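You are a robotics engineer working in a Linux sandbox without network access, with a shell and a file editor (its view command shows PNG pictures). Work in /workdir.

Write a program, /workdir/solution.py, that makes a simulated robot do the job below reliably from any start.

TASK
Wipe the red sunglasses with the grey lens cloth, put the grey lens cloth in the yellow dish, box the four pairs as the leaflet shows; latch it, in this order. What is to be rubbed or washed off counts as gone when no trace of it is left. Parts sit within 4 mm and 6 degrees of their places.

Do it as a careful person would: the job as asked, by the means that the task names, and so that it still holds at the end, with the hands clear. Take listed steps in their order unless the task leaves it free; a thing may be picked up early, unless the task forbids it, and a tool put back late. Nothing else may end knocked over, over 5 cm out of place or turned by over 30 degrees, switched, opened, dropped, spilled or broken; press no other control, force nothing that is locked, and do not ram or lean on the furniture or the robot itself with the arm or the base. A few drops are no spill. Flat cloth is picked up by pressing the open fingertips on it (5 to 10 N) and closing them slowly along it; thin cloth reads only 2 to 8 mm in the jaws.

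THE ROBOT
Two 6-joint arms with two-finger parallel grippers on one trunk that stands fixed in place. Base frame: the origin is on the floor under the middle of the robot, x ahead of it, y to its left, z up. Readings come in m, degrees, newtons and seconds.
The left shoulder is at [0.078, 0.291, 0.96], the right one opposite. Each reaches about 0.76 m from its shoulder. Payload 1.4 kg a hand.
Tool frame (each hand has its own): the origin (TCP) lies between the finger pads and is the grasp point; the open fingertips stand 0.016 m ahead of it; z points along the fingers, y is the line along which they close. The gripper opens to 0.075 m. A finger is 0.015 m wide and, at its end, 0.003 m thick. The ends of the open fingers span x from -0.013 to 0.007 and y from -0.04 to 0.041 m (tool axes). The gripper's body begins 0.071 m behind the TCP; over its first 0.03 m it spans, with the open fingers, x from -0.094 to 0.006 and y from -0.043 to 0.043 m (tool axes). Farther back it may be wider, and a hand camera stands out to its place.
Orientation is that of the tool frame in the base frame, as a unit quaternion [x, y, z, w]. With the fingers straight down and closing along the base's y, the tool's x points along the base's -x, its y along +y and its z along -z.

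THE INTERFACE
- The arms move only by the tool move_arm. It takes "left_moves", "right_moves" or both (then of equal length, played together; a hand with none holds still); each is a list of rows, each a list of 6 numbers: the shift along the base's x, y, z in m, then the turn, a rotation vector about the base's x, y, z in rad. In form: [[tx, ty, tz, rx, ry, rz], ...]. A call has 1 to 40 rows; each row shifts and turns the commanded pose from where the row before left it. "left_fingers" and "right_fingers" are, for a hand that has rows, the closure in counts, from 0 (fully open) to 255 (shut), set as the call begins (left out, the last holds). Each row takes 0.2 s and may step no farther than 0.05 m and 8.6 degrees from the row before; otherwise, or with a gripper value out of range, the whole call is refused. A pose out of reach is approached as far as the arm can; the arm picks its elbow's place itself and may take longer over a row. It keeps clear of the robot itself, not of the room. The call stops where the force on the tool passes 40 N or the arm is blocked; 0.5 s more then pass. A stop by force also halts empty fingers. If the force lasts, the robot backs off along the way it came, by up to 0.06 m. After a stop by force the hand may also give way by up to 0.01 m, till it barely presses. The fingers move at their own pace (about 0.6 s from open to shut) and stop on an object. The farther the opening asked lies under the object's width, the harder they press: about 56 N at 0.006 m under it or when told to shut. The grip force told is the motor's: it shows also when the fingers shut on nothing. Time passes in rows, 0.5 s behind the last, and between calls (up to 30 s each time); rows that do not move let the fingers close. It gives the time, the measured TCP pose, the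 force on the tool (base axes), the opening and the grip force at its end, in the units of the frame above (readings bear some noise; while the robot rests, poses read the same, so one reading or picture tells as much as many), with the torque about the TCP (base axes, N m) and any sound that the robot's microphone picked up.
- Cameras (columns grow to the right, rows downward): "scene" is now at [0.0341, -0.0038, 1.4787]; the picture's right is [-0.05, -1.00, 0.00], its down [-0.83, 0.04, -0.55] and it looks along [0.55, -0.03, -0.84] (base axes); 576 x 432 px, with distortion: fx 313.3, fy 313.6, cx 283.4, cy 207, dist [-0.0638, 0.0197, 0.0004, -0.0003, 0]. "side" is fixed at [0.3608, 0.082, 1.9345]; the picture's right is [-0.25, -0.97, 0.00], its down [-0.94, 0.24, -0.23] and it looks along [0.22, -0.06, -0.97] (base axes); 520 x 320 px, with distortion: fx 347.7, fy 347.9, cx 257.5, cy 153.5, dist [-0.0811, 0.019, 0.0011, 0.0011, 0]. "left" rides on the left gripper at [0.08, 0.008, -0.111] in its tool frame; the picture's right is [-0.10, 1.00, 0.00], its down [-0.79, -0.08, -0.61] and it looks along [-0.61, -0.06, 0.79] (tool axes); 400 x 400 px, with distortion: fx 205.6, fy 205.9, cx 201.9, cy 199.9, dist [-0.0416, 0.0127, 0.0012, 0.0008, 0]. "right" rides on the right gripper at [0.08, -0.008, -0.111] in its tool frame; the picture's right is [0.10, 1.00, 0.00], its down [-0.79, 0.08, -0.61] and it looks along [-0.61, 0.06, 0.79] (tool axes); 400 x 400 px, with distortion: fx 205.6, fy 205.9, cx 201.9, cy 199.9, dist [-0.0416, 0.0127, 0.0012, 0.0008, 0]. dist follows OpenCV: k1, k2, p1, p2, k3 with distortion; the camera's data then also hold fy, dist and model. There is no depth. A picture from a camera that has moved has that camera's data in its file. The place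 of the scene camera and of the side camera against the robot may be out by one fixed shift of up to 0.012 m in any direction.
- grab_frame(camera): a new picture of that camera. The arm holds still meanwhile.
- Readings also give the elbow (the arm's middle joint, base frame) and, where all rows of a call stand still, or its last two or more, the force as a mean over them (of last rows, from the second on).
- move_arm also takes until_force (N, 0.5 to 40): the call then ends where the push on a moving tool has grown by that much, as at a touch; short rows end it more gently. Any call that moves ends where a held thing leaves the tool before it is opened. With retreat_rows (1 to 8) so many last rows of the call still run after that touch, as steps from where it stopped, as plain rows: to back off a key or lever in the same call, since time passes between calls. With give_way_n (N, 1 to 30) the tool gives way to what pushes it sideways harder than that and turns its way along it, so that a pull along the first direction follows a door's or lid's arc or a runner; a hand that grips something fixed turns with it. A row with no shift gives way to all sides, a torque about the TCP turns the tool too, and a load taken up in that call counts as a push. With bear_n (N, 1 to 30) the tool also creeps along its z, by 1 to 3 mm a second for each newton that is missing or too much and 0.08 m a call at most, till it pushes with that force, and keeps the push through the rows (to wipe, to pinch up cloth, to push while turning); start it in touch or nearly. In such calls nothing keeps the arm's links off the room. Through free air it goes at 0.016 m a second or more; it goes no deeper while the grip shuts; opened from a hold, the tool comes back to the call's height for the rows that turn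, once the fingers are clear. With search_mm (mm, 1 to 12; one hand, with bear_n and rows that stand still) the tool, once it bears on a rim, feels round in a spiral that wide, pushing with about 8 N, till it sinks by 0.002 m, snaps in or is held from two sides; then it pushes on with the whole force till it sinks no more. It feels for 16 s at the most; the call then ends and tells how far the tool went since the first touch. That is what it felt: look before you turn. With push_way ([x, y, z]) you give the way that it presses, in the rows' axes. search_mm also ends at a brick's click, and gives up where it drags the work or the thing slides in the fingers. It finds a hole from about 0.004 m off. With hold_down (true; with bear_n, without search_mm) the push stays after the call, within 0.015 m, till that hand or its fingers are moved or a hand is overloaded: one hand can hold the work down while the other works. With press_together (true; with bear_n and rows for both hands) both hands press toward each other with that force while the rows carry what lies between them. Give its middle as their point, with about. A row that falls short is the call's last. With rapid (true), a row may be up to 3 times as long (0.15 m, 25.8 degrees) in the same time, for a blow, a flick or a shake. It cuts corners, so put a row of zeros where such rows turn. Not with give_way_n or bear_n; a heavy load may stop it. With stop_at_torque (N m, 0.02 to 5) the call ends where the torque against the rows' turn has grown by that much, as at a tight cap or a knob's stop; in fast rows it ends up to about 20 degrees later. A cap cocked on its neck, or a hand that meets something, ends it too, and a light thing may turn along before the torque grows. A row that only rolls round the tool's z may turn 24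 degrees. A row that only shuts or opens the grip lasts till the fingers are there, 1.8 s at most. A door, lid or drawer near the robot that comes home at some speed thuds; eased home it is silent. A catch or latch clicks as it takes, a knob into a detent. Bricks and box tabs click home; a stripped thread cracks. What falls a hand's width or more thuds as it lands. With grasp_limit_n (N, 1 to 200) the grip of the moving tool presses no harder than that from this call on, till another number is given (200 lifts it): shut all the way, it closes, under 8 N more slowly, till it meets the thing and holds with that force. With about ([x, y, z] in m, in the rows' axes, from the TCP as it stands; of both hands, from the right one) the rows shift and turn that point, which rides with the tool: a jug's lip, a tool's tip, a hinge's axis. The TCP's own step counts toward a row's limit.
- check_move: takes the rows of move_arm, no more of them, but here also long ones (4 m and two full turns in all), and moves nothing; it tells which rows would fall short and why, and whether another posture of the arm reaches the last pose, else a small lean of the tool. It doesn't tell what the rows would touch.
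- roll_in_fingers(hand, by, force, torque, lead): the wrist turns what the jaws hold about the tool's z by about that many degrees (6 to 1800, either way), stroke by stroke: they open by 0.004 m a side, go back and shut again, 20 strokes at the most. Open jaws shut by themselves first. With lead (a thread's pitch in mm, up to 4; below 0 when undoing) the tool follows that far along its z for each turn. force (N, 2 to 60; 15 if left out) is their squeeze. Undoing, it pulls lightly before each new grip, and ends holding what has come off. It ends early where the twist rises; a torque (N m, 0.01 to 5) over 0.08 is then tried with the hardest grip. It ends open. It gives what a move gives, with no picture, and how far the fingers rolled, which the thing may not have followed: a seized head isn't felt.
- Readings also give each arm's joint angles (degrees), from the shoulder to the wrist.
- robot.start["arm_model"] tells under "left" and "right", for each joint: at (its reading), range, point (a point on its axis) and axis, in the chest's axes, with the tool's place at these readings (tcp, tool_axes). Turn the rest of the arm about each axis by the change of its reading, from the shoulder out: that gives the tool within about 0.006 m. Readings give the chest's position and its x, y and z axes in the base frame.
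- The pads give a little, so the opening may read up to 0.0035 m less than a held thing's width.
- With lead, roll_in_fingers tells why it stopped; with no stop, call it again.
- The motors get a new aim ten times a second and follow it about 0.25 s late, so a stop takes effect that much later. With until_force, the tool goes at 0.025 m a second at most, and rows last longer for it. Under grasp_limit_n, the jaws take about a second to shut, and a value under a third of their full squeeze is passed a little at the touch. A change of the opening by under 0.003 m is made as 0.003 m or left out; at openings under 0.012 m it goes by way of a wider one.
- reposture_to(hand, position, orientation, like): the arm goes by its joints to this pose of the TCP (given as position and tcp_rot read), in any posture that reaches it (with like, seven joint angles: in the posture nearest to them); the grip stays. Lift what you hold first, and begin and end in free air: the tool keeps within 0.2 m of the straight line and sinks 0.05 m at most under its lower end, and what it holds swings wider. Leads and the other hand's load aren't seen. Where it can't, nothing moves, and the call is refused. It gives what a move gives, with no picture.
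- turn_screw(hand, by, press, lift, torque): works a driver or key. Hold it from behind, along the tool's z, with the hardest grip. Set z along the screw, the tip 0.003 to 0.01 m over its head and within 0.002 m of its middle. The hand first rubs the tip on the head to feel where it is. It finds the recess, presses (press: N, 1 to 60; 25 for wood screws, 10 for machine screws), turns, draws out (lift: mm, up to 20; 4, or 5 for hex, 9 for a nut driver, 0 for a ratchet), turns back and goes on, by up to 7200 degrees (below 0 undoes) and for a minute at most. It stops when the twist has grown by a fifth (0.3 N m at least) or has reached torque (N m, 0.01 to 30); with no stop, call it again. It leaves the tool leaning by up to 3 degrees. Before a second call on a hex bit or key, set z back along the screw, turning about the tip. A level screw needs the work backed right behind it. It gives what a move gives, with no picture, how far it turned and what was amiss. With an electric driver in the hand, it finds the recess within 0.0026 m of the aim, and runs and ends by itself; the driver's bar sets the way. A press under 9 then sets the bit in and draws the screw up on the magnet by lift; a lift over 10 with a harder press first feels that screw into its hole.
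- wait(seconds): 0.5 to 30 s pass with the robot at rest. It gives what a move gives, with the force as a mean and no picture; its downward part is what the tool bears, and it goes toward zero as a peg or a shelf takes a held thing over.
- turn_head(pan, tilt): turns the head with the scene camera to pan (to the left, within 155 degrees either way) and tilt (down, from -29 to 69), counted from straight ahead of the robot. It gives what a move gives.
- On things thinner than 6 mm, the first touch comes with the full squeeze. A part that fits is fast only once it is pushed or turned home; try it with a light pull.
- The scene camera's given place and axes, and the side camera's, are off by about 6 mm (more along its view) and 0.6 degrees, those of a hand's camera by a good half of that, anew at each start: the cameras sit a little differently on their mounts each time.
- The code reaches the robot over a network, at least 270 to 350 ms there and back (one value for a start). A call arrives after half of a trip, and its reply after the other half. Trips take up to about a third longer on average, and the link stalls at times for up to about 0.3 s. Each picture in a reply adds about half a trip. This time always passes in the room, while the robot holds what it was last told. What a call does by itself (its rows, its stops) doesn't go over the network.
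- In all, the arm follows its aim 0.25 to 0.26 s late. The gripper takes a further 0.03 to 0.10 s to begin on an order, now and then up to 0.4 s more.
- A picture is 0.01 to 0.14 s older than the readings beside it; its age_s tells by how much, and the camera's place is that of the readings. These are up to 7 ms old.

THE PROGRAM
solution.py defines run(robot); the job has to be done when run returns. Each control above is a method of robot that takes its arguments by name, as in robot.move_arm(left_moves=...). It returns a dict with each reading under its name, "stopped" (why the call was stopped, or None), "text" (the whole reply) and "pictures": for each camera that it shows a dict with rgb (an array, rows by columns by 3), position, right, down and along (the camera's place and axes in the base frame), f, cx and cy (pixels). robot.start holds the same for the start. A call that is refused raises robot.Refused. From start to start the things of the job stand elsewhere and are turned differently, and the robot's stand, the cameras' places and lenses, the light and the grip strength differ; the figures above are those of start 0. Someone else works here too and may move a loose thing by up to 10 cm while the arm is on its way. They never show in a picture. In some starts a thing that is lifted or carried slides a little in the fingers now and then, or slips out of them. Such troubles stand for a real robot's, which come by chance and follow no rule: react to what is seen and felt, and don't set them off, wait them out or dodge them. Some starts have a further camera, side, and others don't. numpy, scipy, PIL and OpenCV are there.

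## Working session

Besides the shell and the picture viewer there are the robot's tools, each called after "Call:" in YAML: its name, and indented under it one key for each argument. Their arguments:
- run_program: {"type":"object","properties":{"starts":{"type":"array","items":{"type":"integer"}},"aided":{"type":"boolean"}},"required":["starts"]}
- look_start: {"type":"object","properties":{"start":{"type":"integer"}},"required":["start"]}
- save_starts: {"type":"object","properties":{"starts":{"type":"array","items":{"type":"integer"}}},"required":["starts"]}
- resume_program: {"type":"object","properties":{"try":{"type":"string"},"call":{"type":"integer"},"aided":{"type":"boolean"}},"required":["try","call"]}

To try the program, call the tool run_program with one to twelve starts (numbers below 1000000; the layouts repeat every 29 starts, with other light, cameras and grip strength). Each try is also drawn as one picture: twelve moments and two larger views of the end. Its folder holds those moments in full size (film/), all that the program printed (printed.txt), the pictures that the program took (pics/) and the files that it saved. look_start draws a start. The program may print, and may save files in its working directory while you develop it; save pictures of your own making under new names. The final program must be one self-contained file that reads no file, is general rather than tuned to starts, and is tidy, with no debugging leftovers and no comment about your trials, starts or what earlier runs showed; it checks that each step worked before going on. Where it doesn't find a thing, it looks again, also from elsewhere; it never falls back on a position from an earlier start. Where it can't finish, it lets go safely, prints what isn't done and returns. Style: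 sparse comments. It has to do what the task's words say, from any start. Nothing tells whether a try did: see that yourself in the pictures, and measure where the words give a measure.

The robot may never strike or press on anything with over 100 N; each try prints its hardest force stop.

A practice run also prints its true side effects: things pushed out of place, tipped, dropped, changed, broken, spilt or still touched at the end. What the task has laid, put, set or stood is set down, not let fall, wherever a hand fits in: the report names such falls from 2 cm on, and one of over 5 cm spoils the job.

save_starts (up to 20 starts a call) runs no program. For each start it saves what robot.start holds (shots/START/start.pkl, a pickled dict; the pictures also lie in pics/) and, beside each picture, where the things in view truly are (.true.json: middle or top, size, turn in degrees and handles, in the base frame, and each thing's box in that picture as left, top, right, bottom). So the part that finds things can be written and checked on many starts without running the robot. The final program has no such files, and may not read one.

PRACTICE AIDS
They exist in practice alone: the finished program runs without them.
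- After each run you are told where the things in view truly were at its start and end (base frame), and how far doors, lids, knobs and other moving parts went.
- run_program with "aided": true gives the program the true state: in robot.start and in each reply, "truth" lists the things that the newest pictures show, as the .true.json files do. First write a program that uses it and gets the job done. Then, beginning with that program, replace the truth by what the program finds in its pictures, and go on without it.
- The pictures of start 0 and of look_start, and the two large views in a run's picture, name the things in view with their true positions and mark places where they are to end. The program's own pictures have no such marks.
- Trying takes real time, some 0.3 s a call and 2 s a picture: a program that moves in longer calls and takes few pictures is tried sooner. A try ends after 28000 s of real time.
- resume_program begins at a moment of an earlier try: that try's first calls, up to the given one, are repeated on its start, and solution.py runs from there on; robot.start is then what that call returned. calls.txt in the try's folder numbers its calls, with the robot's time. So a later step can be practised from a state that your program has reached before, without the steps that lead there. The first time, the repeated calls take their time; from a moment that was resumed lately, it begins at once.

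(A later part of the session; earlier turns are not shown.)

```bash
cd /workdir && wc -l src/*.py && cat b.sh && cat src/f_job.py
```

```text
  287 src/a_arm.py
  138 src/b_view.py
   89 src/c_models.py
  122 src/d_scene.py
   78 src/dev.py
  193 src/e_pair.py
  595 src/f_job.py
 1502 total
#!/bin/sh
cd /workdir; cat src/?_*.py src/dev.py exp/$1.py > solution.py; python3 -c "import ast;ast.parse(open('solution.py').read())"


CLOTH = "cloth"
TIP = shift(-0.002, 0, -0.014)
FOOT, SEAT = -0.004, -0.0155
FOLDED = np.radians([83.5, 88.5])
GRASPS = [(30, 0), (24, 0), (18, 0), (12, 0), (6, 0), (0, 0), (0, 6), (0, 12), (0, 18), (0, 24), (0, 32)]
PINCHES = [(0, 0), (0, 0), (0.02, -0.02), (-0.04, 0), (-0.04, -0.04), (0, -0.05), (-0.08, -0.02)]
ALONG = np.array([(20, 33), (64, 33), (64, 24), (20, 24), (22, 16), (64, 16), (62, 8), (28, 8)]) / 1000
ACROSS = np.array([(21, 34), (25, 9), (34, 7), (32, 35), (43, 35), (43, 7), (54, 7), (54, 35), (64, 33), (64, 9)]) / 1000


def raised(goal, height):
    """A far pose lifted, and leaned so that it stays in reach."""
    return shift(-0.14 * height, 0, height) @ goal @ turn("y", -110 * height)


def withdrawn(T, distance):
    """The pose lifted within the plane of the jaws."""
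    return pose(distance * unit(UP - T[2, 1] * T[:3, 1])) @ T


def vantage(arm, target, distance, yaw=0.0, least=0):
    """The steepest pose in reach from which the hand's camera sees the target beside its fingers."""
    for pitch in range(least, 70, 3):
        goal = hand(target, yaw, pitch) @ pose(-np.array([0.08, 0, -0.111]) - distance * np.array([-0.28, 0, 0.96]))
        if arm.reaches(goal, 50):
            return goal
    raise Failed("the %s hand can't look at %s" % (arm.side, np.round(target, 2)))


def reaching(arm, point):
    """The steepest pose with the fingertips at a point out on the desk; leaning more, the camera would touch."""
    x, y = point[:2] - arm.points[0, :2]
    for pitch in range(28, 48):
        goal = hand(point, np.degrees(np.arctan2(y, x)), pitch) @ TIP
        if arm.reaches(shift(z=0.025) @ goal, 31):
            return goal


class Job:
    def __init__(self, robot):
        self.robot = robot
        self.left, self.right = self.arms = Arm(robot, "left"), Arm(robot, "right")
        self.left.other, self.right.other = self.right, self.left
        self.scene = Scene(self.arms)
        self.pairs = {colour: Pair(colour) for colour in ("green", "orange", "white", "red")}
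        self.cloth = None

    # Looking

    def picture(self, camera):
        return View(self.robot.grab_frame(camera=camera)["pictures"][camera])

    def look(self, arm, update=True):
        view = self.picture(arm.side)
        mask_gripper(view, arm.mount, arm.width)
        view.pose = arm.tcp @ arm.mount
        if update:
            self.scene.update(arm, view)
            show(self, view, 'scene')  #D
        return view

    def look_at_box(self, arm):
        view = self.look(arm)
        if not view.box_seen:
            raise Failed("the box doesn't show as it should")
        return view

    def nearest(self, point):
        return self.left if apply(inv(self.scene.box), point)[1] > 0 else self.right

    def find_box(self):
        for pan in (None, 0, 25, -25):
            if pan is not None:
                self.robot.turn_head(pan=pan, tilt=52)
            place, miss = scan(self.picture("scene"), box_marks(), [0.48, 0, 0.75, 0], [0.16, 0.28, 0.56])
            P('box scan', place, miss)  #D
            if miss < 0.5:
                self.scene.assume([0, 1, 3], place[[0, 1, 3]], [0.012, 0.012, 0.03])
                return place
        raise Failed("the box wasn't found")

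    def survey(self):
        for arm in self.arms:
            self.park(arm)
        place = self.find_box()
        self.scene.assume([4, 5, 2, 6], place, [0.012, 0.012, 0.012, 0.03])
        for arm in self.arms:
            s, mounts, seen = arm.sign, [], False
            for goal in (hand([0, s * 0.05, 0.15], -s * 20, 25), hand([-0.01, 0, 0.10], -s * 90, 30)):
                arm.go(self.scene.box @ goal, hold=5)
                view = self.picture(arm.side)
                mounts.append(fit_mount(view, arm))
                P('mount', mounts[-1][1], mm(mounts[-1][0][:3, 3]))  #D
                arm.mount = max(mounts, key=lambda mount: mount[1])[0]
                mask_gripper(view, arm.mount, arm.width)
                self.scene.update(arm, view)
                show(self, view, 'scene')  #D
                seen |= view.box_seen
            if not seen:
                raise Failed("the %s camera doesn't show the box" % arm.side)
            self.sweep(arm, [pair for pair in self.pairs.values() if pair.pose is None])
        self.park(self.left)

    def spot(self, pair, view, centre, spans):
        for block in ([-BOX_X, -BOX_Y, 0, BOX_X, BOX_Y, BOX_TOP], BOX_WALLS[-1]):
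            mask(view, apply(self.scene.box, corners(block)))
        place, _ = scan(view, {pair.colour: pair.tubes()[::2, :3]}, [*centre[:2], *self.scene.x[[2, 6]]], spans)
        fit = pair.locate(view, flat(place), LYING)
        show(self, view, 'spot', pair)  #D
        if fit and fit.count > 50:
            pair.pose = fit.pose
            return True
        return False

    def sweep(self, arm, pairs, x=-0.05, y=0.28, swing=0.64):
        """Looks down on one half of the board; tells whether all these pairs were found there."""
        arm.go(self.scene.board @ hand([x, arm.sign * y, 0.15], 0, 3 + 250 * (x + 0.05)), hold=5)
        view = self.look(arm)
        return all([self.spot(pair, view, arm.tcp[:3, 3], [0.12, 0.2, swing]) for pair in pairs])

    def find(self, pair):
        """Takes a close look at a pair on the board, and seeks it anew if it isn't where it was."""
        sweeps = [(arm, x, y) for x, y in ((-0.05, 0.28), (0.03, 0.36)) for arm in self.arms]
        for _ in range(4):
            if pair.pose is not None:
                arm, middle = self.nearest(pair.pose[:3, 3]), apply(pair.pose, [0.03, 0, 0.03])
                arm.go(vantage(arm, middle, 0.2), hold=5, width=None if arm.held else OPEN)
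                view = self.look(arm)
                fit = pair.locate(view, flat([*pair.pose[:2, 3], self.scene.x[2], rotvec(pair.pose)[2]]), LYING)
                show(self, view, 'near', pair)  #D
                if fit and fit.count > 50:
                    pair.pose = fit.pose
                    return arm
                if self.spot(pair, view, middle, [0.14, 0.14, np.pi]):
                    continue
                sweeps.sort(key=lambda sweep: sweep[0] is not arm)
            if not any(self.sweep(arm, [pair], x, y, np.pi) for arm, x, y in sweeps):
                break
        raise Failed("the %s pair wasn't found" % pair.colour)

    def check_hold(self, arm, spreads):
        pair, view = arm.held, self.look(arm)
        fit = pair.locate(view, view.pose @ inv(arm.mount) @ pair.in_hand, spreads, self.scene.box)
        show(self, view, 'held', pair)  #D
        if not fit:
            raise Failed("the %s pair doesn't show in the hand" % pair.colour)
        P('   in hand change', err(inv(pair.in_hand), inv(arm.mount @ inv(view.pose) @ fit.pose)))  #D
        pair.in_hand = arm.mount @ inv(view.pose) @ fit.pose

    def inspect(self, arm, folds=None):
        """Measures the pair that the other hand holds out."""
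        pair, view = arm.other.held, self.look(arm, False)
        fit = pair.locate(view, pair.pose, OFFERED, folds=folds)
        show(self, view, 'inspect', pair)  #D
        if not fit:
            raise Failed("the %s pair doesn't show where it is held" % pair.colour)
        P('    ', err(pair.pose, fit.pose))  #D
        pair.pose, pair.folds = fit.pose, np.clip(fit.folds, 0, FOLDED)

    # Taking and putting back

    def park(self, arm):
        arm.go(hand([0.28, arm.sign * 0.36, 0.97]), speed=0.2, hold=4)

    def seize(self, arm, pair, goal, opening):
        P('grasp err', err(goal, arm.tcp))  #D
        if norm(gap(goal, arm.tcp)[:3]) < 0.006:
            arm.grip(0, hold=6, grasp_limit_n=25)
        P('width', arm.width)  #D
        if not 0.0015 < arm.width < 0.008:
            arm.grip(opening)
            raise Failed("the bridge of the %s pair wasn't caught" % pair.colour)
        arm.held = pair

    def take(self, pair, arm, height):
        s = arm.sign
        for pitch, twist in GRASPS:
            twist = pair.swung(turn("z", s * twist))
            grasp = twist @ pair.grasp(s, pitch, height)
            if arm.reaches(shift(z=0.06) @ pair.pose @ grasp):
                break
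        else:
            raise Failed("the %s pair is out of reach" % pair.colour)
        P('grasp', pitch, rotvec(twist))  #D
        arm.go(shift(z=0.07) @ pair.pose @ grasp, shift(z=0.035) @ pair.pose @ grasp, width=0.03, hold=4)
        view = self.look(arm)
        fit = pair.locate(view, pair.pose, LYING)
        show(self, view, 'last', pair)  #D
        if not fit or norm(gap(pair.pose, fit.pose)[:2]) > 0.012:
            raise Failed("the %s pair has been moved" % pair.colour)
        pair.pose = flat([*blend(pair.pose, fit.pose, 0.7)[:2, 3], self.scene.x[2], rotvec(fit.pose)[2]])
        arm.go(pair.pose @ grasp, within=0.001, speed=0.06)
        self.seize(arm, pair, pair.pose @ grasp, 0.03)
        pair.home = pair.pose @ twist
        pair.in_hand = inv(arm.tcp) @ pair.home
        arm.go(shift(z=0.06) @ arm.tcp, speed=0.08, hold=4)
        self.check_hold(arm, SEIZED)

    def put_back(self, arm):
        pair = arm.held
        if arm.tcp[2, 3] > self.scene.x[2] + 0.2:
            arm.go(hand([0.36, arm.sign * 0.14, 0.99], -arm.sign * 85, 42), hold=0)
        arm.go(shift(z=0.06) @ pair.home @ inv(pair.in_hand), hold=5)
        with suppress(Failed):
            self.check_hold(arm, HELD)
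        arm.go(shift(z=0.006) @ pair.home @ inv(pair.in_hand), within=0.002, speed=0.05)
        arm.go(shift(z=-0.001) @ pair.home @ inv(pair.in_hand), speed=0.02)
        pair.pose, arm.held = pair.home, None
        arm.grip(0.02, hold=4)
        arm.go(shift(z=0.07) @ arm.tcp, speed=0.08, hold=0)

    # The cloth

    def pinch(self, arm, goal):
        arm.go(shift(z=0.025) @ goal, width=0.024, within=0.004, speed=0.1)
        arm.go(goal, speed=0.05, learn=False)
        arm.push([-0.7, 0, -5])
        P('pinch', goal[:3, 3], err(goal, arm.tcp), arm.force)  #D
        arm.grip(0.013, hold=1)
        arm.grip(0, hold=3, grasp_limit_n=200)
        P('   width', arm.width)  #D
        arm.go(raised(goal, 0.11 if arm.width > EMPTY else 0.03), speed=0.05, learn=False)
        return arm.width > EMPTY

    def fetch_cloth(self, arm):
        """The cloth doesn't show in the pictures, so it is felt for, first behind the board to the right of the box."""
        if self.cloth is None:
            self.cloth = apply(self.scene.board, [BOARD_X + 0.118, -BOX_Y - 0.077, -0.002])
        goals = [reaching(arm, self.cloth + [x, y, 0]) for x, y in PINCHES]
        for k, goal in enumerate(goal for goal in goals if goal is not None):
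            if k == 0:
                arm.go(shift(x=-0.04) @ raised(goal, 0.1), hold=0, width=0.024)
            if self.pinch(arm, goal):
                arm.held = CLOTH
                arm.go(hand([0.40, arm.sign * 0.25, 1.03], -arm.sign * 20, 25))
                return
        raise Failed("no cloth was felt")

    def lay_cloth(self, arm, point):
        goal = reaching(arm, point + 0.01 * UP)
        if goal is None:
            raise Failed("the place for the cloth is out of reach")
        arm.go(raised(goal, 0.11), hold=0)
        arm.go(goal, speed=0.05)
        P('laid', err(goal, arm.tcp), arm.width)  #D
        self.cloth, arm.held = point, None
        arm.grip(0.04, hold=5)
        arm.go(shift(x=-0.02) @ raised(goal, 0.12), speed=0.06)
        arm.grip(0, hold=4)
        if arm.width > EMPTY:
            arm.held = CLOTH
            raise Failed("the cloth clings to the fingers")
        self.park(arm)

    def over_lens(self, y, z, height, pitch=18):
        return self.pairs["red"].pose @ pose(lens_points(y, z)) @ turn("y", -90) @ hand(UP * height, 0, pitch) @ TIP

    def rub(self, side, strokes):
        pair, wiper, holder = self.pairs["red"], self.right, self.left
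        wiper.go(self.over_lens(0, 0.04, 0.06), hold=5)
        self.inspect(wiper)
        in_hand = inv(holder.tcp) @ pair.pose
        L0 = holder.tcp  #D
        wiper.go(self.over_lens(side * 0.04, 0.032, 0.04), hold=0)
        wiper.go(*(self.over_lens(side * y, z, -0.006) for y, z in [(0.04, 0.025), *strokes]), speed=0.04, hold=0, learn=False)
        P('rub', side, mm(apply(inv(pair.pose) @ wiper.tcp, [.002, 0, .014])), err(L0, holder.tcp), wiper.width, holder.width)  #D
        wiper.go(self.over_lens(side * 0.04, 0.02, 0.035), speed=0.06, hold=0, learn=False)
        pair.pose = holder.tcp @ in_hand

    def smudged(self):
        """The sides whose lens stays bright somewhere in every view, though the dark hand is mirrored all over it."""
        pair, wiper = self.pairs["red"], self.right
        (points, inside), layers = lens_map(), []
        across = np.array([-0.088, -0.054, -0.02, 0.02, 0.054, 0.088])
        for y, z, pitch in [(y, 0.032, 14) for y in across] + [(-y, 0.046, 3) for y in across]:
            while pitch < 20 and wiper.solve(self.over_lens(y, z, 0.024, pitch - 1), READY)[1] > 0.0005:
                pitch += 1
            wiper.go(self.over_lens(y, z, 0.024, pitch))
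            view = self.look(wiper, False)
            fit = pair.fit(view, pair.pose, pair.folds, OFFERED, None)
            layers.append(sample(view.rgb, view.project(apply(inv(view.pose) @ fit.pose, points))))
        pickle.dump(layers, open('layers%d.pkl' % self.robot.n, 'wb'))  #D
        rim = np.percentile(np.median(layers, axis=0) @ TONES["red"], 95)
        marks = ndimage.binary_opening((np.min(layers, axis=0)[..., 1] > 0.4 * rim) & inside, np.ones((3, 3)))
        P('smudges', rim, [marks[points[..., 1] * side > 0].sum() for side in (1, -1)])  #D
        return [side for side in (1, -1) if marks[points[..., 1] * side > 0].any()]

    def wipe(self):
        pair, wiper, holder = self.pairs["red"], self.right, self.left
        if not wiper.held:
            self.fetch_cloth(wiper)
        self.find(pair)
        self.take(pair, holder, 0.003)
        shown = hand([0.34, 0.03, 1.0], -80, 68, 85) @ inv(pair.grasp(1, 30))
        holder.go(hand([0.38, 0.13, 0.98], -85, 40, 25), shown @ inv(pair.in_hand), hold=5)
        pair.pose = holder.tcp @ pair.in_hand
        wiper.go(hand([0.40, -0.25, 1.03], 20, 25), self.over_lens(0, 0.02, 0.12), hold=0)
        sides = [1, -1]
        for _ in range(3):
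            for strokes in (ALONG, ACROSS):
                for side in sides:
                    self.rub(side, strokes)
            sides = self.smudged()
            if not sides:
                break
        else:
            print("Not sure: something on the red pair's lenses still looks like a mark, and doesn't rub off.")
        wiper.go(self.over_lens(0, 0.02, 0.13), hand([0.34, -0.2, 1.05], 60, 45))
        self.put_back(holder)

    def hand_over(self):
        giver, taker, tip = self.right, self.left, np.array([0.34, 0, 1.1])
        taker.go(hand(tip + [0, 0.13, -0.04], -85, 78), width=OPEN)
        giver.go(hand(tip, 85, 80) @ TIP, within=0.003)
        for offset in ([0, 0.018, -0.045], [0, 0.03, -0.055], [0, 0.005, -0.05], [0, 0.04, -0.025]):
            taker.go(hand(tip + offset, -85, 78), speed=0.08, within=0.003)
            taker.grip(0, hold=5, grasp_limit_n=200)
            P('handover', offset, taker.width, giver.width)  #D
            if EMPTY < taker.width < 0.004:
                giver.held, taker.held = None, CLOTH
                giver.grip(0.02)
                giver.go(giver.tcp @ shift(z=-0.09), speed=0.08)
                self.park(giver)
                return
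            taker.grip(OPEN)
        raise Failed("the cloth didn't pass from hand to hand")

    def find_dish(self):
        arm, height = self.left, self.scene.x[2]
        arm.go(hand([0.30, 0.34, 1.0], -10, 20))
        view = self.picture("scene")
        self.scene.register(view)
        show(self, view, 'register')  #D
        dish = dish_middle(view, height)
        P('dish', dish)  #D
        for y in (0.2, 0.32, 0.44, 0.26):
            aim = apply(self.scene.board, [0.2, y, 0]) if dish is None else dish
            goal = reaching(arm, aim - [0.02, 0, 0])
            if goal is not None:
                arm.go(shift(x=-0.04) @ raised(goal, 0.16), hold=5)
                dish = dish_middle(self.look(arm), height)
                P('dish', dish)  #D
                if dish is not None and norm(dish - aim) < 0.02:
                    return dish
        raise Failed("the yellow dish wasn't found in reach")

    def put_cloth_away(self):
        if not (self.left.held or self.right.held):
            self.fetch_cloth(self.nearest(self.cloth))
        if self.right.held:
            self.hand_over()
        self.lay_cloth(self.left, self.find_dish())

    # Folding and boxing

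    def fold(self, holder):
        """With the temples upward, the other hand's fingertip sweeps them shut, the inner one first."""
        pair, pusher, s = holder.held, holder.other, holder.sign
        shown = hand([0.30, -s * 0.01, 1.12], -s * 92, 90, -s * 83) @ inv(pair.grasp(s, 30)) @ inv(pair.in_hand)
        shown[0, 3] += 0.304 - apply(shown, [0, 0, -0.11])[0]
        holder.go(hand([0.34, s * 0.15, 1.0], -s * 80, 45, -s * 20), shown, hold=5)
        pair.pose = holder.tcp @ pair.in_hand
        lean = turn("x", -s * 42) @ turn("y", -10) @ turn("z", 180)
        hinge = np.array(pair.shape["temple"][:3]) / 1000

        def at(side, degrees, back=0.0, off=0.0):
            p = (hinge + rot(-UP * np.radians(degrees)) @ [0.047, 0.008 + off, -0.004]) * [1, side, 1]
            spin = side * (80 - 0.45 * degrees if side == s else 20 - 0.22 * degrees)
            return pair.pose @ pose(p) @ lean @ turn("z", spin) @ shift(z=-back)

        watch = pair.pose @ shift(0.075, 0, 0.03) @ lean @ shift(z=-0.085)
        pusher.go(watch @ shift(z=-0.06), watch, hold=5, width=0)
        self.inspect(pusher)
        for k, side in ((1, 1), (0, -1)):
            shut = np.degrees(FOLDED[k])
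            for overshoot in (5, 10, 14):
                if pair.folds[k] > FOLDED[k] - np.radians(4):
                    break
                pusher.go(at(side, 0, 0.07, 0.02), at(side, 0, 0, 0.02), speed=0.1)
                pusher.go(*(at(side, a) for a in np.linspace(0, shut + overshoot, 8)), speed=0.06)
                P('pushed', err(at(side, shut + overshoot), pusher.tcp), pusher.force, holder.force)  #D
                pusher.go(at(side, shut, 0, 0.02), at(side, shut, 0.07, 0.03), watch, speed=0.1, hold=5)
                self.inspect(pusher, [np.where(np.arange(2) == k, a, pair.folds) for a in np.linspace(FOLDED[k], 0, 5)])
            if pair.folds[k] < FOLDED[k] - np.radians(6):
                raise Failed("a temple of the %s pair doesn't fold" % pair.colour)
        pusher.go(watch @ shift(z=-0.06), speed=0.2, hold=0)
        self.park(pusher)
        holder.go(hand([0.32, s * 0.08, 1.02], -s * 90, 55, -s * 30), hold=0)

    def over_slot(self, pair, height=0.0, tilt=0.0):
        foot = shift(SLOTS[pair.colour] + SEAT - pair.bridge[0] + FOOT, 0, BOX_FLOOR + height)
        return self.scene.box @ foot @ turn("y", -tilt) @ shift(-FOOT)

    def least_tilt(self, arm, pair):
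        """The least forward tilt of a pair in its slot with which the arm reaches and its wrist clears the lid."""
        lid = inv(self.scene.box @ LID_PIVOT @ turn("y", 10))
        for tilt in range(25):
            goal = self.over_slot(pair, 0, tilt) @ inv(pair.in_hand)
            if arm.reaches(goal) and apply(lid @ goal, arm.bulge(arm.solve(goal, READY)[0]))[:, 0].max() < -0.011:
                return tilt
        raise Failed("the %s slot is out of reach" % pair.colour)

    def stow(self, arm):
        pair, s = arm.held, arm.sign
        arm.go(self.scene.box @ shift(-0.02, s * 0.17, 0.09) @ inv(pair.in_hand), hold=5)
        self.check_hold(arm, HELD)
        tilt = self.least_tilt(arm, pair)
        P('tilt', tilt)  #D
        arm.go(*(self.over_slot(pair, h, tilt + 57 * h) @ inv(pair.in_hand) for h in (0.07, 0.035)), hold=5)
        self.look_at_box(arm)
        arm.go(self.over_slot(pair, 0.012, tilt) @ inv(pair.in_hand), speed=0.05, within=0.003, hold=4)
        self.look(arm)
        self.set_down(arm, tilt)

    def set_down(self, arm, tilt):
        pair = arm.held
        goal, foot = self.over_slot(pair, 0, tilt) @ inv(pair.in_hand), apply(pair.in_hand, [FOOT, 0, 0])
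        for _ in range(4):
            arm.settle(shift(z=0.004) @ goal, 0.001, foot)
            P('above', mm(weights(goal, foot)[:3] @ gap(shift(z=0.004) @ goal, arm.tcp)))  #D
            arm.creep(goal, foot, 0.02)
            error = apply(arm.tcp, foot) - apply(goal, foot)
            P('down', mm(error))  #D
            if norm(error[:2]) < 0.0014 and error[2] < 0.003:
                break
        if norm(error) > 0.007:
            raise Failed("the %s pair doesn't go down into its slot" % pair.colour)
        arm.held, pair.boxed_by = None, arm
        arm.grip(pair.opening, hold=4)
        if tilt > 3:
            arm.creep(displaced(arm.tcp, [0.0007 * tilt, 0, 0.002, 0, -0.004 * tilt, 0]), speed=0.02)
        arm.creep(withdrawn(arm.tcp, 0.025))
        arm.go(shift(min(0, 0.01 - SLOTS[pair.colour]), 0, 0.045) @ arm.tcp, hold=0)

    def misplaced(self, pair):
        """Measures a boxed pair; tells how far it is off its place, as a share of 4 mm and of 6 degrees."""
        arm = pair.boxed_by
        target = apply(self.scene.box, [min(SLOTS[pair.colour] + SEAT, 0.015), 0, 0.04])
        arm.go(vantage(arm, target, 0.19, -arm.sign * 15, 21), width=OPEN, hold=5)
        view = self.look_at_box(arm)
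        for tilt in (0, 18, -18):
            fit = pair.locate(view, self.over_slot(pair, 0, tilt), SEATED, self.scene.box)
            show(self, view, 'stowed', pair)  #D
            if fit:
                pair.pose, error = fit.pose, gap(self.over_slot(pair) @ shift(z=0.022), fit.pose @ shift(z=0.022))
                P('   off', mm(error[:3]), np.degrees(error[3:]).round(1))  #D
                return max(norm(error[:3]) / 0.004, norm(error[3:]) / np.radians(6))
        raise Failed("the %s pair doesn't show in its slot" % pair.colour)

    def reseat(self, pair):
        arm = pair.boxed_by
        tilt = self.least_tilt(arm, pair)
        bridge = apply(pair.pose, pair.bridge)
        beside = bridge + self.scene.box[:3, 1] * arm.sign * 0.006
        goal = withdrawn(pose(beside, self.over_slot(pair, 0, tilt) @ inv(pair.in_hand)), 0.006)
        arm.go(shift(min(0, 0.01 - SLOTS[pair.colour]), 0, 0.03) @ withdrawn(goal, 0.04), withdrawn(goal, 0.04), width=pair.opening, hold=0)
        arm.go(withdrawn(goal, 0.022), speed=0.05, within=0.001)
        arm.creep(goal)
        self.seize(arm, pair, goal, pair.opening)
        pair.in_hand = pose((apply(inv(arm.tcp), bridge) - apply(pair.in_hand, pair.bridge)) * [1, 0, 1]) @ pair.in_hand
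        arm.creep(shift(z=0.006) @ arm.tcp)
        self.set_down(arm, tilt)

    def box_pair(self, pair):
        if not pair.boxed_by:
            arm = self.find(pair)
            self.take(pair, arm, 0.006)
            self.fold(arm)
            keep(self.robot, self, 'folded_' + pair.colour)  #D
            self.stow(arm)
        for allowed in (0.65, 0.7, 0.78, 0.85):
            if self.misplaced(pair) < allowed:
                self.park(pair.boxed_by)
                return
            self.reseat(pair)
        raise Failed("the %s pair doesn't sit in its place" % pair.colour)

    # Lid and clasp

    def shut_lid(self):
        """The open fingers straddle a side edge of the lid, draw it over and let it down."""
        arm = self.left if self.scene.x[1] < -0.025 else self.right
        s, width = arm.sign, 0.058

        def at(degrees, depth):
            lid = self.scene.box @ LID_PIVOT @ turn("y", degrees)
            goal = hand(apply(lid, [-0.15, s * BOX_Y, 0]), -s * np.interp(degrees, [0, 40], [54, 62]), np.interp(degrees, [20, 70], [60, 78]))
            x, y, _ = s * lid[:3, 2] @ goal[:3, :3]
            return goal @ turn("z", -np.degrees(np.arctan2(x, y))) @ shift(-0.002, s * width / 2, depth - 0.016)

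        if not self.scene.shut:
            arm.go(vantage(arm, apply(self.scene.box, [-0.02, 0, 0.04]), 0.22, -s * 30), width=width, hold=5)
            self.look_at_box(arm)
            arm.go(shift(x=-0.1) @ at(92, -0.04), at(92, -0.03), hold=5)
            arm.go(at(92, 0.05), speed=0.05, within=0.003)
            arm.go(at(75, 0.046), at(60, 0.04), at(45, 0.03), at(22, 0.02), at(12, 0.015), at(4, 0.01), speed=0.05, learn=False)
            arm.go(at(1.5, 0.002), shift(y=s * 0.02) @ at(1.5, 0), speed=0.01, learn=False)
            arm.go(at(10, -0.05))
            self.park(arm)
            self.note_lid()
        if not self.scene.shut:
            raise Failed("the lid is still open")

    def note_lid(self):
        """The lid is down once the coloured marks of the slots no longer show."""
        _, miss = scan(self.picture("scene"), box_marks(), self.scene.x[:4], [0.12, 0.12, 0.32])
        P('lid marks', miss)  #D
        self.scene.shut = miss > 0.5

    def latch(self):
        arm = self.left

        def at(degrees):
            return self.scene.box @ hand(apply(CLASP_PIVOT @ turn("y", degrees), [-0.004, 0, -0.025]), 0, 22, -90) @ TIP

        def view_clasp():
            arm.go(self.scene.box @ hand([-0.115, -0.005, 0.085], 0, 22, -90), width=0, hold=5)
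            return self.look_at_box(arm)

        view_clasp()
        for overshoot in (6, 12, 20):
            arm.go(shift(z=0.008) @ at(90), speed=0.05, within=0.002)
            arm.go(*(at(a) for a in np.linspace(80, -overshoot, 7)), speed=0.025, learn=False, hold=4)
            arm.go(shift(-0.02, 0, 0.015) @ at(0), speed=0.05, hold=0)
            view = view_clasp()
            shut = clasp_is_shut(view, self.scene.box)
            show(self, view, 'clasp'); P(view.fit.x, lidtruth(self))  #D
            if shut:
                return
        raise Failed("the clasp isn't shut")

    # Setbacks

    def clear_hands(self):
        """Backs both hands off, puts a held pair back on the board and parks the arms."""
        for arm in self.arms:
            if arm.held and arm.width < EMPTY:
                below = np.r_[arm.tcp[:2, 3], self.scene.x[2]]
                if arm.held is CLOTH:
                    self.cloth = below
                else:
                    arm.held.pose = pose(below, arm.held.home)
                arm.held = None
        for arm in sorted(self.arms, key=lambda arm: isinstance(arm.held, Pair)):
            with suppress(Failed):
                if arm.tcp[2, 3] < self.scene.x[2] + 0.1:
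                    arm.go(shift(-0.01, 0, 0.06) @ arm.tcp @ turn("y", -5), speed=0.06, hold=0)
                else:
                    arm.go(arm.tcp @ shift(z=-0.05), speed=0.08, hold=0)
            if isinstance(arm.held, Pair):
                if arm.adrift:
                    arm.resync()
                self.put_back(arm)
            self.park(arm)
            if arm.adrift:
                arm.resync()

    def recover(self):
        self.clear_hands()
        if all(pair.boxed_by for pair in self.pairs.values()):
            self.note_lid()
        if not self.scene.shut and self.right.mount is not None:
            self.find_box()
            arm = self.right if self.left.held else self.left
            arm.go(vantage(arm, apply(self.scene.box, [-0.02, 0, 0.04]), 0.22, -arm.sign * 30), width=OPEN, hold=5)
            self.look_at_box(arm)
            self.park(arm)

    def attempt(self, step, tries=4):
        for k in range(tries):
            try:
                if k:
                    self.recover()
                step()
                return True
            except (Failed, self.robot.Refused) as trouble:
                print("Setback:", trouble)
                P('SETBACK', self.robot.n, trouble, [l.strip().split(', ', 1)[-1] for l in traceback.format_exc().split('\n') if 'File' in l][1:])  #D
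        return False

    def finish(self):
        self.clear_hands()
        for arm in self.arms:
            if arm.held is CLOTH:
                self.lay_cloth(arm, apply(self.scene.board, [BOARD_X + 0.07, arm.sign * 0.2, 0]))

    def steps(self):
        return [("finding the box", self.survey),
                ("wiping the red sunglasses", self.wipe),
                ("putting the cloth in the yellow dish", self.put_cloth_away),
                *(("boxing the %s pair" % colour, partial(self.box_pair, pair)) for colour, pair in self.pairs.items()),
                ("shutting the lid", self.shut_lid),
                ("latching the clasp", self.latch)]
```

```bash
cd /workdir && cat src/a_arm.py src/dev.py exp/box.py exp/full.py
```

```text
from contextlib import suppress
from functools import partial
from itertools import product

import cv2
import numpy as np
from scipy import ndimage
from scipy.optimize import least_squares  #D
from scipy.spatial.transform import Rotation

UP = np.array([0.0, 0.0, 1.0])
JOINTS = [0, 1, 3, 4, 5, 6]
OPEN, EMPTY = 0.075, 0.0006
READY = np.radians([20, 40, 80, 40, 90, 0])
WRIST = np.array([-0.0445, 0.0, -0.168])
STIFFNESS = np.array([80.0, 80.0, 80.0, 10.0, 10.0, 10.0])
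SCATTER = np.radians([0.1, 0.13, 0.3, 0.18, 0.12, 0.12])
GIVE = np.array([0.01, 0.12, 0.01, 0.01, 0.01, 0.01])


class Failed(Exception):
    pass


def rot(v):
    return cv2.Rodrigues(np.asarray(v, float))[0]


def rotvec(R):
    return Rotation.from_matrix(R[:3, :3]).as_rotvec()


def pose(p=(0, 0, 0), R=None):
    T = np.eye(4)
    T[:3, 3] = p
    if R is not None:
        T[:3, :3] = R[:3, :3]
    return T


def shift(x=0.0, y=0.0, z=0.0):
    return pose((x, y, z))


def turn(axis, degrees):
    return pose(R=rot(np.eye(3)["xyz".index(axis)] * np.radians(degrees)))


def inv(T):
    return pose(-T[:3, :3].T @ T[:3, 3], T[:3, :3].T)


def apply(T, points):
    return np.asarray(points, float) @ T[:3, :3].T + T[:3, 3]


def hand(p, yaw=0.0, pitch=0.0, spin=0.0):
    """Fingers down, leaned by pitch toward the heading yaw, then spun about their own axis."""
    return pose(p) @ turn("z", yaw) @ turn("y", -pitch) @ turn("z", spin) @ turn("y", 180)


def blend(A, B, s):
    return pose(A[:3, 3] + s * (B[:3, 3] - A[:3, 3]), rot(s * rotvec(B[:3, :3] @ A[:3, :3].T)) @ A[:3, :3])


def gap(A, B):
    """Shift and rotation vector that lead from pose A to pose B."""
    return np.r_[B[:3, 3] - A[:3, 3], rotvec(B[:3, :3] @ A[:3, :3].T)]


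def norm(v):
    return float(np.linalg.norm(v))


def displaced(T, error):
    return pose(T[:3, 3] + error[:3], rot(error[3:6]) @ T[:3, :3])


def weights(T, point):
    """Turns a small gap of the pose T into the miss of one of its points, with height and turn counting less."""
    lever = np.cross(np.eye(3), T[:3, :3] @ point).T
    return np.diag([1, 1, 0.6, 0.04, 0.04, 0.04]) @ np.block([[np.eye(3), lever], [np.zeros((3, 3)), np.eye(3)]])


class Arm:
    """One arm, commanded through its joints so that their friction can be led."""

    def __init__(self, robot, side):
        self.robot, self.side, self.sign = robot, side, 1 if side == "left" else -1
        self.other, self.mount, self.held, self.adrift = None, None, None, False
        model = robot.start["arm_model"][side]
        chest = pose(robot.start["chest position"], np.array(robot.start["chest axes"]).T)
        self.points = apply(chest, model["point"])[JOINTS]
        axes = (np.array(model["axis"]) @ chest[:3, :3].T)[JOINTS]
        self.axes = axes / np.linalg.norm(axes, axis=1)[:, None]
        self.zero = np.radians(model["at"])[JOINTS]
        self.limits = np.radians(model["range"])[JOINTS]
        self.limits[2, 0] = np.radians(18)
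        self.tool = chest @ pose(model["tcp"], Rotation.from_matrix(np.array(model["tool_axes"]).T).as_matrix())
        self.band = np.radians([[-0.35, -1.5, -1.5, -1.4, -1.0, -0.8], [0.4, 1.1, 0.8, 1.4, 1.0, 0.8]])
        self.way = np.zeros(6)
        self.read(robot.start)
        self.command, self.q_command = self.reading, self.ik(self.reading, self.q)[0]
        self.flaw = np.zeros(self.flaws(self.q).shape[1])

    def chain(self, q):
        T, points, axes = np.eye(4), [], []
        for p, a, angle in zip(self.points, self.axes, q - self.zero):
            points.append(apply(T, p))
            axes.append(T[:3, :3] @ a)
            R = rot(a * angle)
            T = T @ pose(p - R @ p, R)
        return T @ self.tool, np.array(points), np.array(axes)

    def fk(self, q):
        return self.chain(q)[0]

    def jacobian(self, q):
        T, points, axes = self.chain(q)
        return T, np.r_[np.cross(axes, T[:3, 3] - points).T, axes.T]

    def ik(self, goal, q, margin=0.0):
        weight = np.array([1, 1, 1, 0.1, 0.1, 0.1])
        for _ in range(50):
            T, J = self.jacobian(q)
            e, J = gap(T, goal) * weight, J * weight[:, None]
            if norm(e) < 2e-5:
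                break
            step = np.linalg.solve(J.T @ J + 1e-5 * np.eye(6), J.T @ e)
            q = np.clip(q + step * min(1, 0.3 / np.abs(step).max()), self.limits[:, 0] + margin, self.limits[:, 1] - margin)
        return q, norm(e)

    def flaws(self, q):
        """How each unknown error of the arm, of unit spread, moves the true tool off the read one."""
        T, J = self.jacobian(q)
        columns = [J * [0.015, 0.015, 0.02, 0.035, 0.035, 0.035], J * 0.006 * np.sin(2 * q), J * 0.006 * np.cos(2 * q)]
        for frame, length, angle in ((pose(self.points[0]), 0.006, 0.02), (T, 0.002, 0.008)):
            axes = frame[:3, :3]
            columns += [length * np.r_[axes, np.zeros((3, 3))], angle * np.r_[np.cross(axes.T, T[:3, 3] - frame[:3, 3]).T, axes]]
        return np.concatenate(columns, axis=1)

    @property
    def tcp(self):
        return displaced(self.reading, self.flaws(self.q) @ self.flaw)

    def solve(self, goal, q):
        """Joint readings at which the true tool is at the goal."""
        for _ in range(2):
            q, miss = self.ik(displaced(goal, -self.flaws(q) @ self.flaw), q, 0.05)
        return q, miss

    def reaches(self, goal, elbow=45):
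        q, miss = self.solve(goal, READY)
        return miss < 0.001 and q[2] > np.radians(elbow) and (np.abs(q[[3, 5]]) < np.radians([78, 112])).all()

    def bulge(self, q):
        """Rim of the wrist motor's housing, in the tool frame."""
        T, points, _ = self.chain(q)
        out = unit(apply(inv(T), points[4]) - WRIST)
        angle = np.linspace(0, 2 * np.pi, 20)[:, None]
        return WRIST + 0.093 * out + 0.032 * (np.cos(angle) * UP + np.sin(angle) * np.cross(out, UP))

    def read(self, reply):
        side = self.side
        self.reading = pose(reply[side + "_position"], Rotation.from_quat(reply[side + "_tcp_rot"]).as_matrix())
        self.force = np.array(reply[side + "_contact_force"])
        self.width = reply[side + "_grip_width"]
        q = np.radians(reply[side + "_joint angles"])[JOINTS]
        T, J = self.jacobian(q)
        weight = np.array([8, 8, 8, 0.6, 0.6, 0.6])
        J = J * weight[:, None]
        self.q = q + np.linalg.solve(J.T @ J + np.eye(6), J.T @ (gap(T, self.reading) * weight))

    def send(self, commands, hold=0, width=None, **options):
        rows = []
        for q in commands:
            goal = self.fk(q)
            step = gap(self.command, goal)
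            n = int(max(norm(step[:3]) / 0.048, norm(step[3:]) / 0.145)) + 1
            rows += [(step / n).tolist()] * n
            self.command, self.q_command = goal, q
        rows += [[0.0] * 6] * hold
        if width is not None:
            options[self.side + "_fingers"] = int(round(255 * (1 - width / OPEN)))
        for i in range(0, len(rows), 40):
            reply = self.robot.move_arm(**{self.side + "_moves": rows[i:i + 40]}, **options)
            self.read(reply)
            self.other.read(reply)
            if reply["stopped"] or "out of reach" in reply["text"]:
                self.command, self.q_command, self.way = self.reading, self.q, np.zeros(6)
                self.adrift = self.other.adrift = True
                raise Failed(reply["stopped"] or "the %s arm fell short" % self.side)
            if any(arm.held and arm.width < EMPTY for arm in (self, self.other)):
                raise Failed("a hand has lost what it held")

    def resync(self):
        """Finds the command again after a stop, from where the joints rest when led both ways."""
        middle, lags = self.q, []
        for q in (middle + 0.04, middle - 0.04, middle + 0.04):
            self.follow(np.linspace(self.q, q, 4)[1:], learn=False)
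            lags.append(self.q - q)
        P('resync', self.side, np.degrees(lags).round(2))  #D
        self.q_command = self.q_command + np.mean(lags[1:], axis=0)
        self.command, self.adrift = self.fk(self.q_command), False

    def drag(self, q):
        """Friction of each joint as a share of its band; the shoulder's grows with the reach."""
        _, points, axes = self.chain(q)
        lever = abs(np.cross(axes[1], points[2:].mean(0) - points[1])[2])
        return np.array([1, 0.19 + 3.1 * lever, 1, 1, 1, 1])

    def follow(self, path, hold=3, learn=True, **options):
        commands, last = [], self.q
        lead, run = self.q_command - self.q, np.zeros(6)
        for q in path:
            moving = np.abs(q - last) > np.radians(0.08)
            way = np.where(moving, np.sign(q - last), self.way)
            turned = way != self.way
            run = np.where(turned, 0, run) + np.abs(q - last) * moving
            edge = np.where(way > 0, self.band[1], self.band[0]) * self.drag(q)
            lead = np.where(turned | (run > np.radians(2)), 0.95 * edge, lead)
            self.way, last = way, np.where(moving, q, last)
            commands.append(np.clip(last + lead, self.limits[:, 0] + 0.02, self.limits[:, 1] - 0.02))
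        self.send(commands, hold, **options)
        if learn:
            for j in np.flatnonzero(run > np.radians(1)):
                k = int(self.way[j] > 0)
                lag = self.way[j] * np.clip(self.way[j] * (self.q_command[j] - self.q[j]), 0.002, 0.05)
                self.band[k, j] += 0.3 * (lag / self.drag(self.q)[j] - self.band[k, j])

    def plan(self, goals, speed):
        path, start, q = [], self.tcp, self.q
        for goal in goals:
            step = gap(start, goal)
            n = int(max(norm(step[:3]), 0.22 * norm(step[3:])) / (0.2 * speed)) + 1
            for s in np.arange(1, n + 1) / n:
                q, miss = self.solve(blend(start, goal, s), q)
                path.append(q)
            start = goal
            if miss > 0.003:
                raise Failed("the %s hand can't reach %s" % (self.side, goal[:3, 3].round(2)))
        return path

    def go(self, *goals, within=None, speed=0.15, **options):
        self.follow(self.plan(goals, speed), **options)
        if within:
            self.settle(goals[-1], within)

    def creep(self, goal, point=(0, 0, 0), speed=0.04, hold=2):
        """A short, exact move of a point of the tool. Each joint that turns adds scatter, so as few turn as will do."""
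        full, miss = self.solve(goal, self.q)
        if miss > 0.003:
            raise Failed("the %s hand can't reach %s" % (self.side, goal[:3, 3].round(2)))
        J = weights(goal, point) @ self.jacobian(full)[1]
        wanted = J @ (full - self.q)
        steps = [free * np.linalg.lstsq(J * free, wanted, rcond=1e-6)[0] for free in np.array(list(product((0, 1), repeat=6)))]
        step = min(steps, key=lambda step: norm(J @ step - wanted) ** 2 + norm(J * SCATTER * (step != 0)) ** 2)
        (low, high), lead = self.band * self.drag(full), self.q_command - self.q
        room = np.maximum((high - low) / 2 - 0.013, 0)
        lead = np.where(step, lead, np.clip(lead, (low + high) / 2 - room, (low + high) / 2 + room))
        self.way = np.sign(step)
        ways = np.linspace(0, step, int(norm(wanted) / (0.2 * speed)) + 2)[1:]
        change = np.clip(np.where(step > 0, high, low) - lead, -np.abs(ways) / GIVE, np.abs(ways) / GIVE)
        q0 = self.q  #D
        self.send(self.q + ways + lead + change, hold)
        P('      creep', np.degrees(step).round(2), np.degrees(self.q - q0 - step).round(2), mm(weights(goal, point) @ gap(goal, self.tcp)))  #D

    def settle(self, goal, within, point=(0, 0, 0)):
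        for _ in range(5):
            error = weights(goal, point) @ gap(goal, self.tcp)
            if norm(error[:3]) < within and norm(error[3:]) < 0.002:
                break
            self.creep(goal, point)

    def grip(self, width, hold=3, **options):
        self.send([], hold, width, **options)

    def load(self, force):
        """Joint lead that makes the tool push with this force."""
        return self.jacobian(self.q)[1][:3].T @ np.asarray(force, float) / STIFFNESS

    def push(self, force, rows=4, hold=2, **options):
        lead = self.load(force)
        way = np.clip(lead / 0.01, -1, 1)
        goal = self.q + lead + np.abs(way) * np.where(way > 0, self.band[1], self.band[0]) * self.drag(self.q)
        self.way = np.zeros(6)
        self.send(np.linspace(self.q_command, goal, rows + 1)[1:], hold, **options)


import pickle, time, os, copy, traceback
np.set_printoptions(precision=4, suppress=True, linewidth=200)
_OUT = open('out.txt', 'w')
def P(*a): print(*a, file=_OUT, flush=True)
def mm(v): return (np.asarray(v) * 1000).round(1)
def err(A, B):
    e = gap(A, B); return '%s mm %s deg' % (mm(e[:3]), np.degrees(e[3:]).round(1))
class Spy:
    def __init__(s, r, n0=0):
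        s.r = r; s.start = r.start; s.Refused = r.Refused; s.n = n0; s.log = [dict(r.start, n=n0, call='start')]; s.truth = {}; s.job = None
        s.see(r.start)
        if 'left_position' not in s.start: s.start = dict(s.start, **s.wait(seconds=0.5))
        if 'arm_model' not in s.start: s.start = dict(s.start, arm_model=pickle.load(open('/workdir/shots/0/start.pkl', 'rb'))['arm_model'])
    def see(s, r):
        for t in r.get('truth') or []: s.truth[t['name']] = dict(t, n=s.n)
    def __getattr__(s, name):
        if name.startswith('_'): raise AttributeError(name)
        def f(**k):
            r = getattr(s.r, name)(**k); s.n += 1
            s.log.append(dict(r, n=s.n, call=name, args=k)); s.see(r)
            for c, p in (r.get('pictures') or {}).items():
                cv2.imwrite('p%04d_%s.png' % (s.n, c), p['rgb'][:, :, ::-1]); p['n'] = s.n
            ex = [l for l in r['text'].split('\n') if l and not l.startswith(('left_', 'right_', 'chest', 'head', 'clock')) and 'joints allow' not in l]
            if name != 'grab_frame' and (ex or r.get('stopped')): P('   !', s.n, name, r.get('stopped'), *ex)
            return r
        return f
    def __reduce__(s): return (int, ())
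    def dump(s): pickle.dump(s.log, open('log.pkl', 'wb'))
class _Pk(pickle.Pickler):
    def persistent_id(s, o):
        if isinstance(o, type) and _G.get(o.__name__) is o and o.__module__ == _Pk.__module__: return o.__name__
class _Up(pickle.Unpickler):
    def persistent_load(s, n): return _G[n]
_G = globals()
def keep(spy, obj, name):
    _Pk(open('state_%s.pkl' % name, 'wb')).dump((spy.n, obj)); P('== state', name, 'call', spy.n)
def show(job, view, tag, pair=None):
    r = job.robot; s = 2; fit = view.fit
    im = cv2.resize(np.clip(view.rgb, 0, 255).astype(np.uint8)[:, :, ::-1], None, fx=s, fy=s, interpolation=cv2.INTER_CUBIC)
    im = (255 * (im / 255.) ** .7).astype(np.uint8)
    for (u, v), g, sh in zip(view.project(fit.edges[:, :3]), fit.good, fit.shown):
        if sh: cv2.circle(im, (int((u + .5) * s), int((v + .5) * s)), 1, (0, 255, 0) if g else (255, 0, 255), -1)
    cv2.imwrite('f%04d_%s.jpg' % (r.n, tag + (pair.colour if tag == 'spot' else '')), im)
    o = '%d %s %d/%.2f' % (r.n, tag, fit.count, fit.share)
    if hasattr(fit, 'surprise'): o += ' box %d/%d' % fit.box + ' surprise %s %s box %s' % (mm(fit.surprise[:3]), np.degrees(fit.surprise[3:6]).round(1), job.scene.x[:4])
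    if tag == 'scene' and view.doubt > .001: o += ' DOUBT %s %s' % (view.doubt, view.box_missed)
    if getattr(fit, 'tries', 1) > 1: o += ' TRIES %d' % fit.tries
    if pair:
        T = inv(job.scene.box) @ fit.pose
        o += ' %s rel box %s %s folds %s' % (pair.colour, mm(T[:3, 3]), np.degrees(rotvec(T)).round(1), np.degrees(fit.folds).round())
        o += ' | ' + truth(job, pair.colour)
    P(o)
def truth(job, c):
    t = job.robot.truth; g = t.get(c + ' sunglasses'); b = t.get('sunglasses box')
    if not g or not b: return ''
    return 'TRUE(%d) %s yaw %.1f tilt %s folds %s' % (g['n'] - job.robot.n, mm(np.array(g['centre']) - b['centre'] + [0, 0, .016]), g['yaw'] + 90, g['tilt'], [(t.get('%s sunglasses %s temple' % (c, k)) or {}).get('now') for k in ('left', 'right')])
def resume(robot, path):
    n, job = _Up(open('/workdir/runs/' + path, 'rb')).load(); r = Spy(robot, n)
    job.robot = job.left.robot = job.right.robot = r
    return r, job
def lidtruth(job):
    t = job.robot.truth; n = job.robot.n
    return ' '.join('%s(%d) %s' % (k.split()[-1], t[k]['n'] - n, t[k].get('now', (t[k]['centre'], t[k].get('yaw'), t[k].get('tilt')))) for k in ('sunglasses box lid', 'brass clasp', 'sunglasses box', 'padded display board') if k in t)

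def drive(robot, path=None, first=0, last=99, skip=()):
    r, J = resume(robot, path) if path else (Spy(robot), None)
    try:
        J = J or Job(r)
        for k, (name, step) in list(enumerate(J.steps()))[first:last]:
            if k in skip: continue
            if not J.attempt(step): P('NOT DONE', name); break
            keep(r, J, 'step%d' % (k + 1))
        else: P('ALL DONE')
        J.finish(); J.picture('scene')
    except Exception: P(traceback.format_exc())
    finally: r.dump()
def run(robot): drive(robot, skip=(1, 2))
def run(robot): drive(robot)
```

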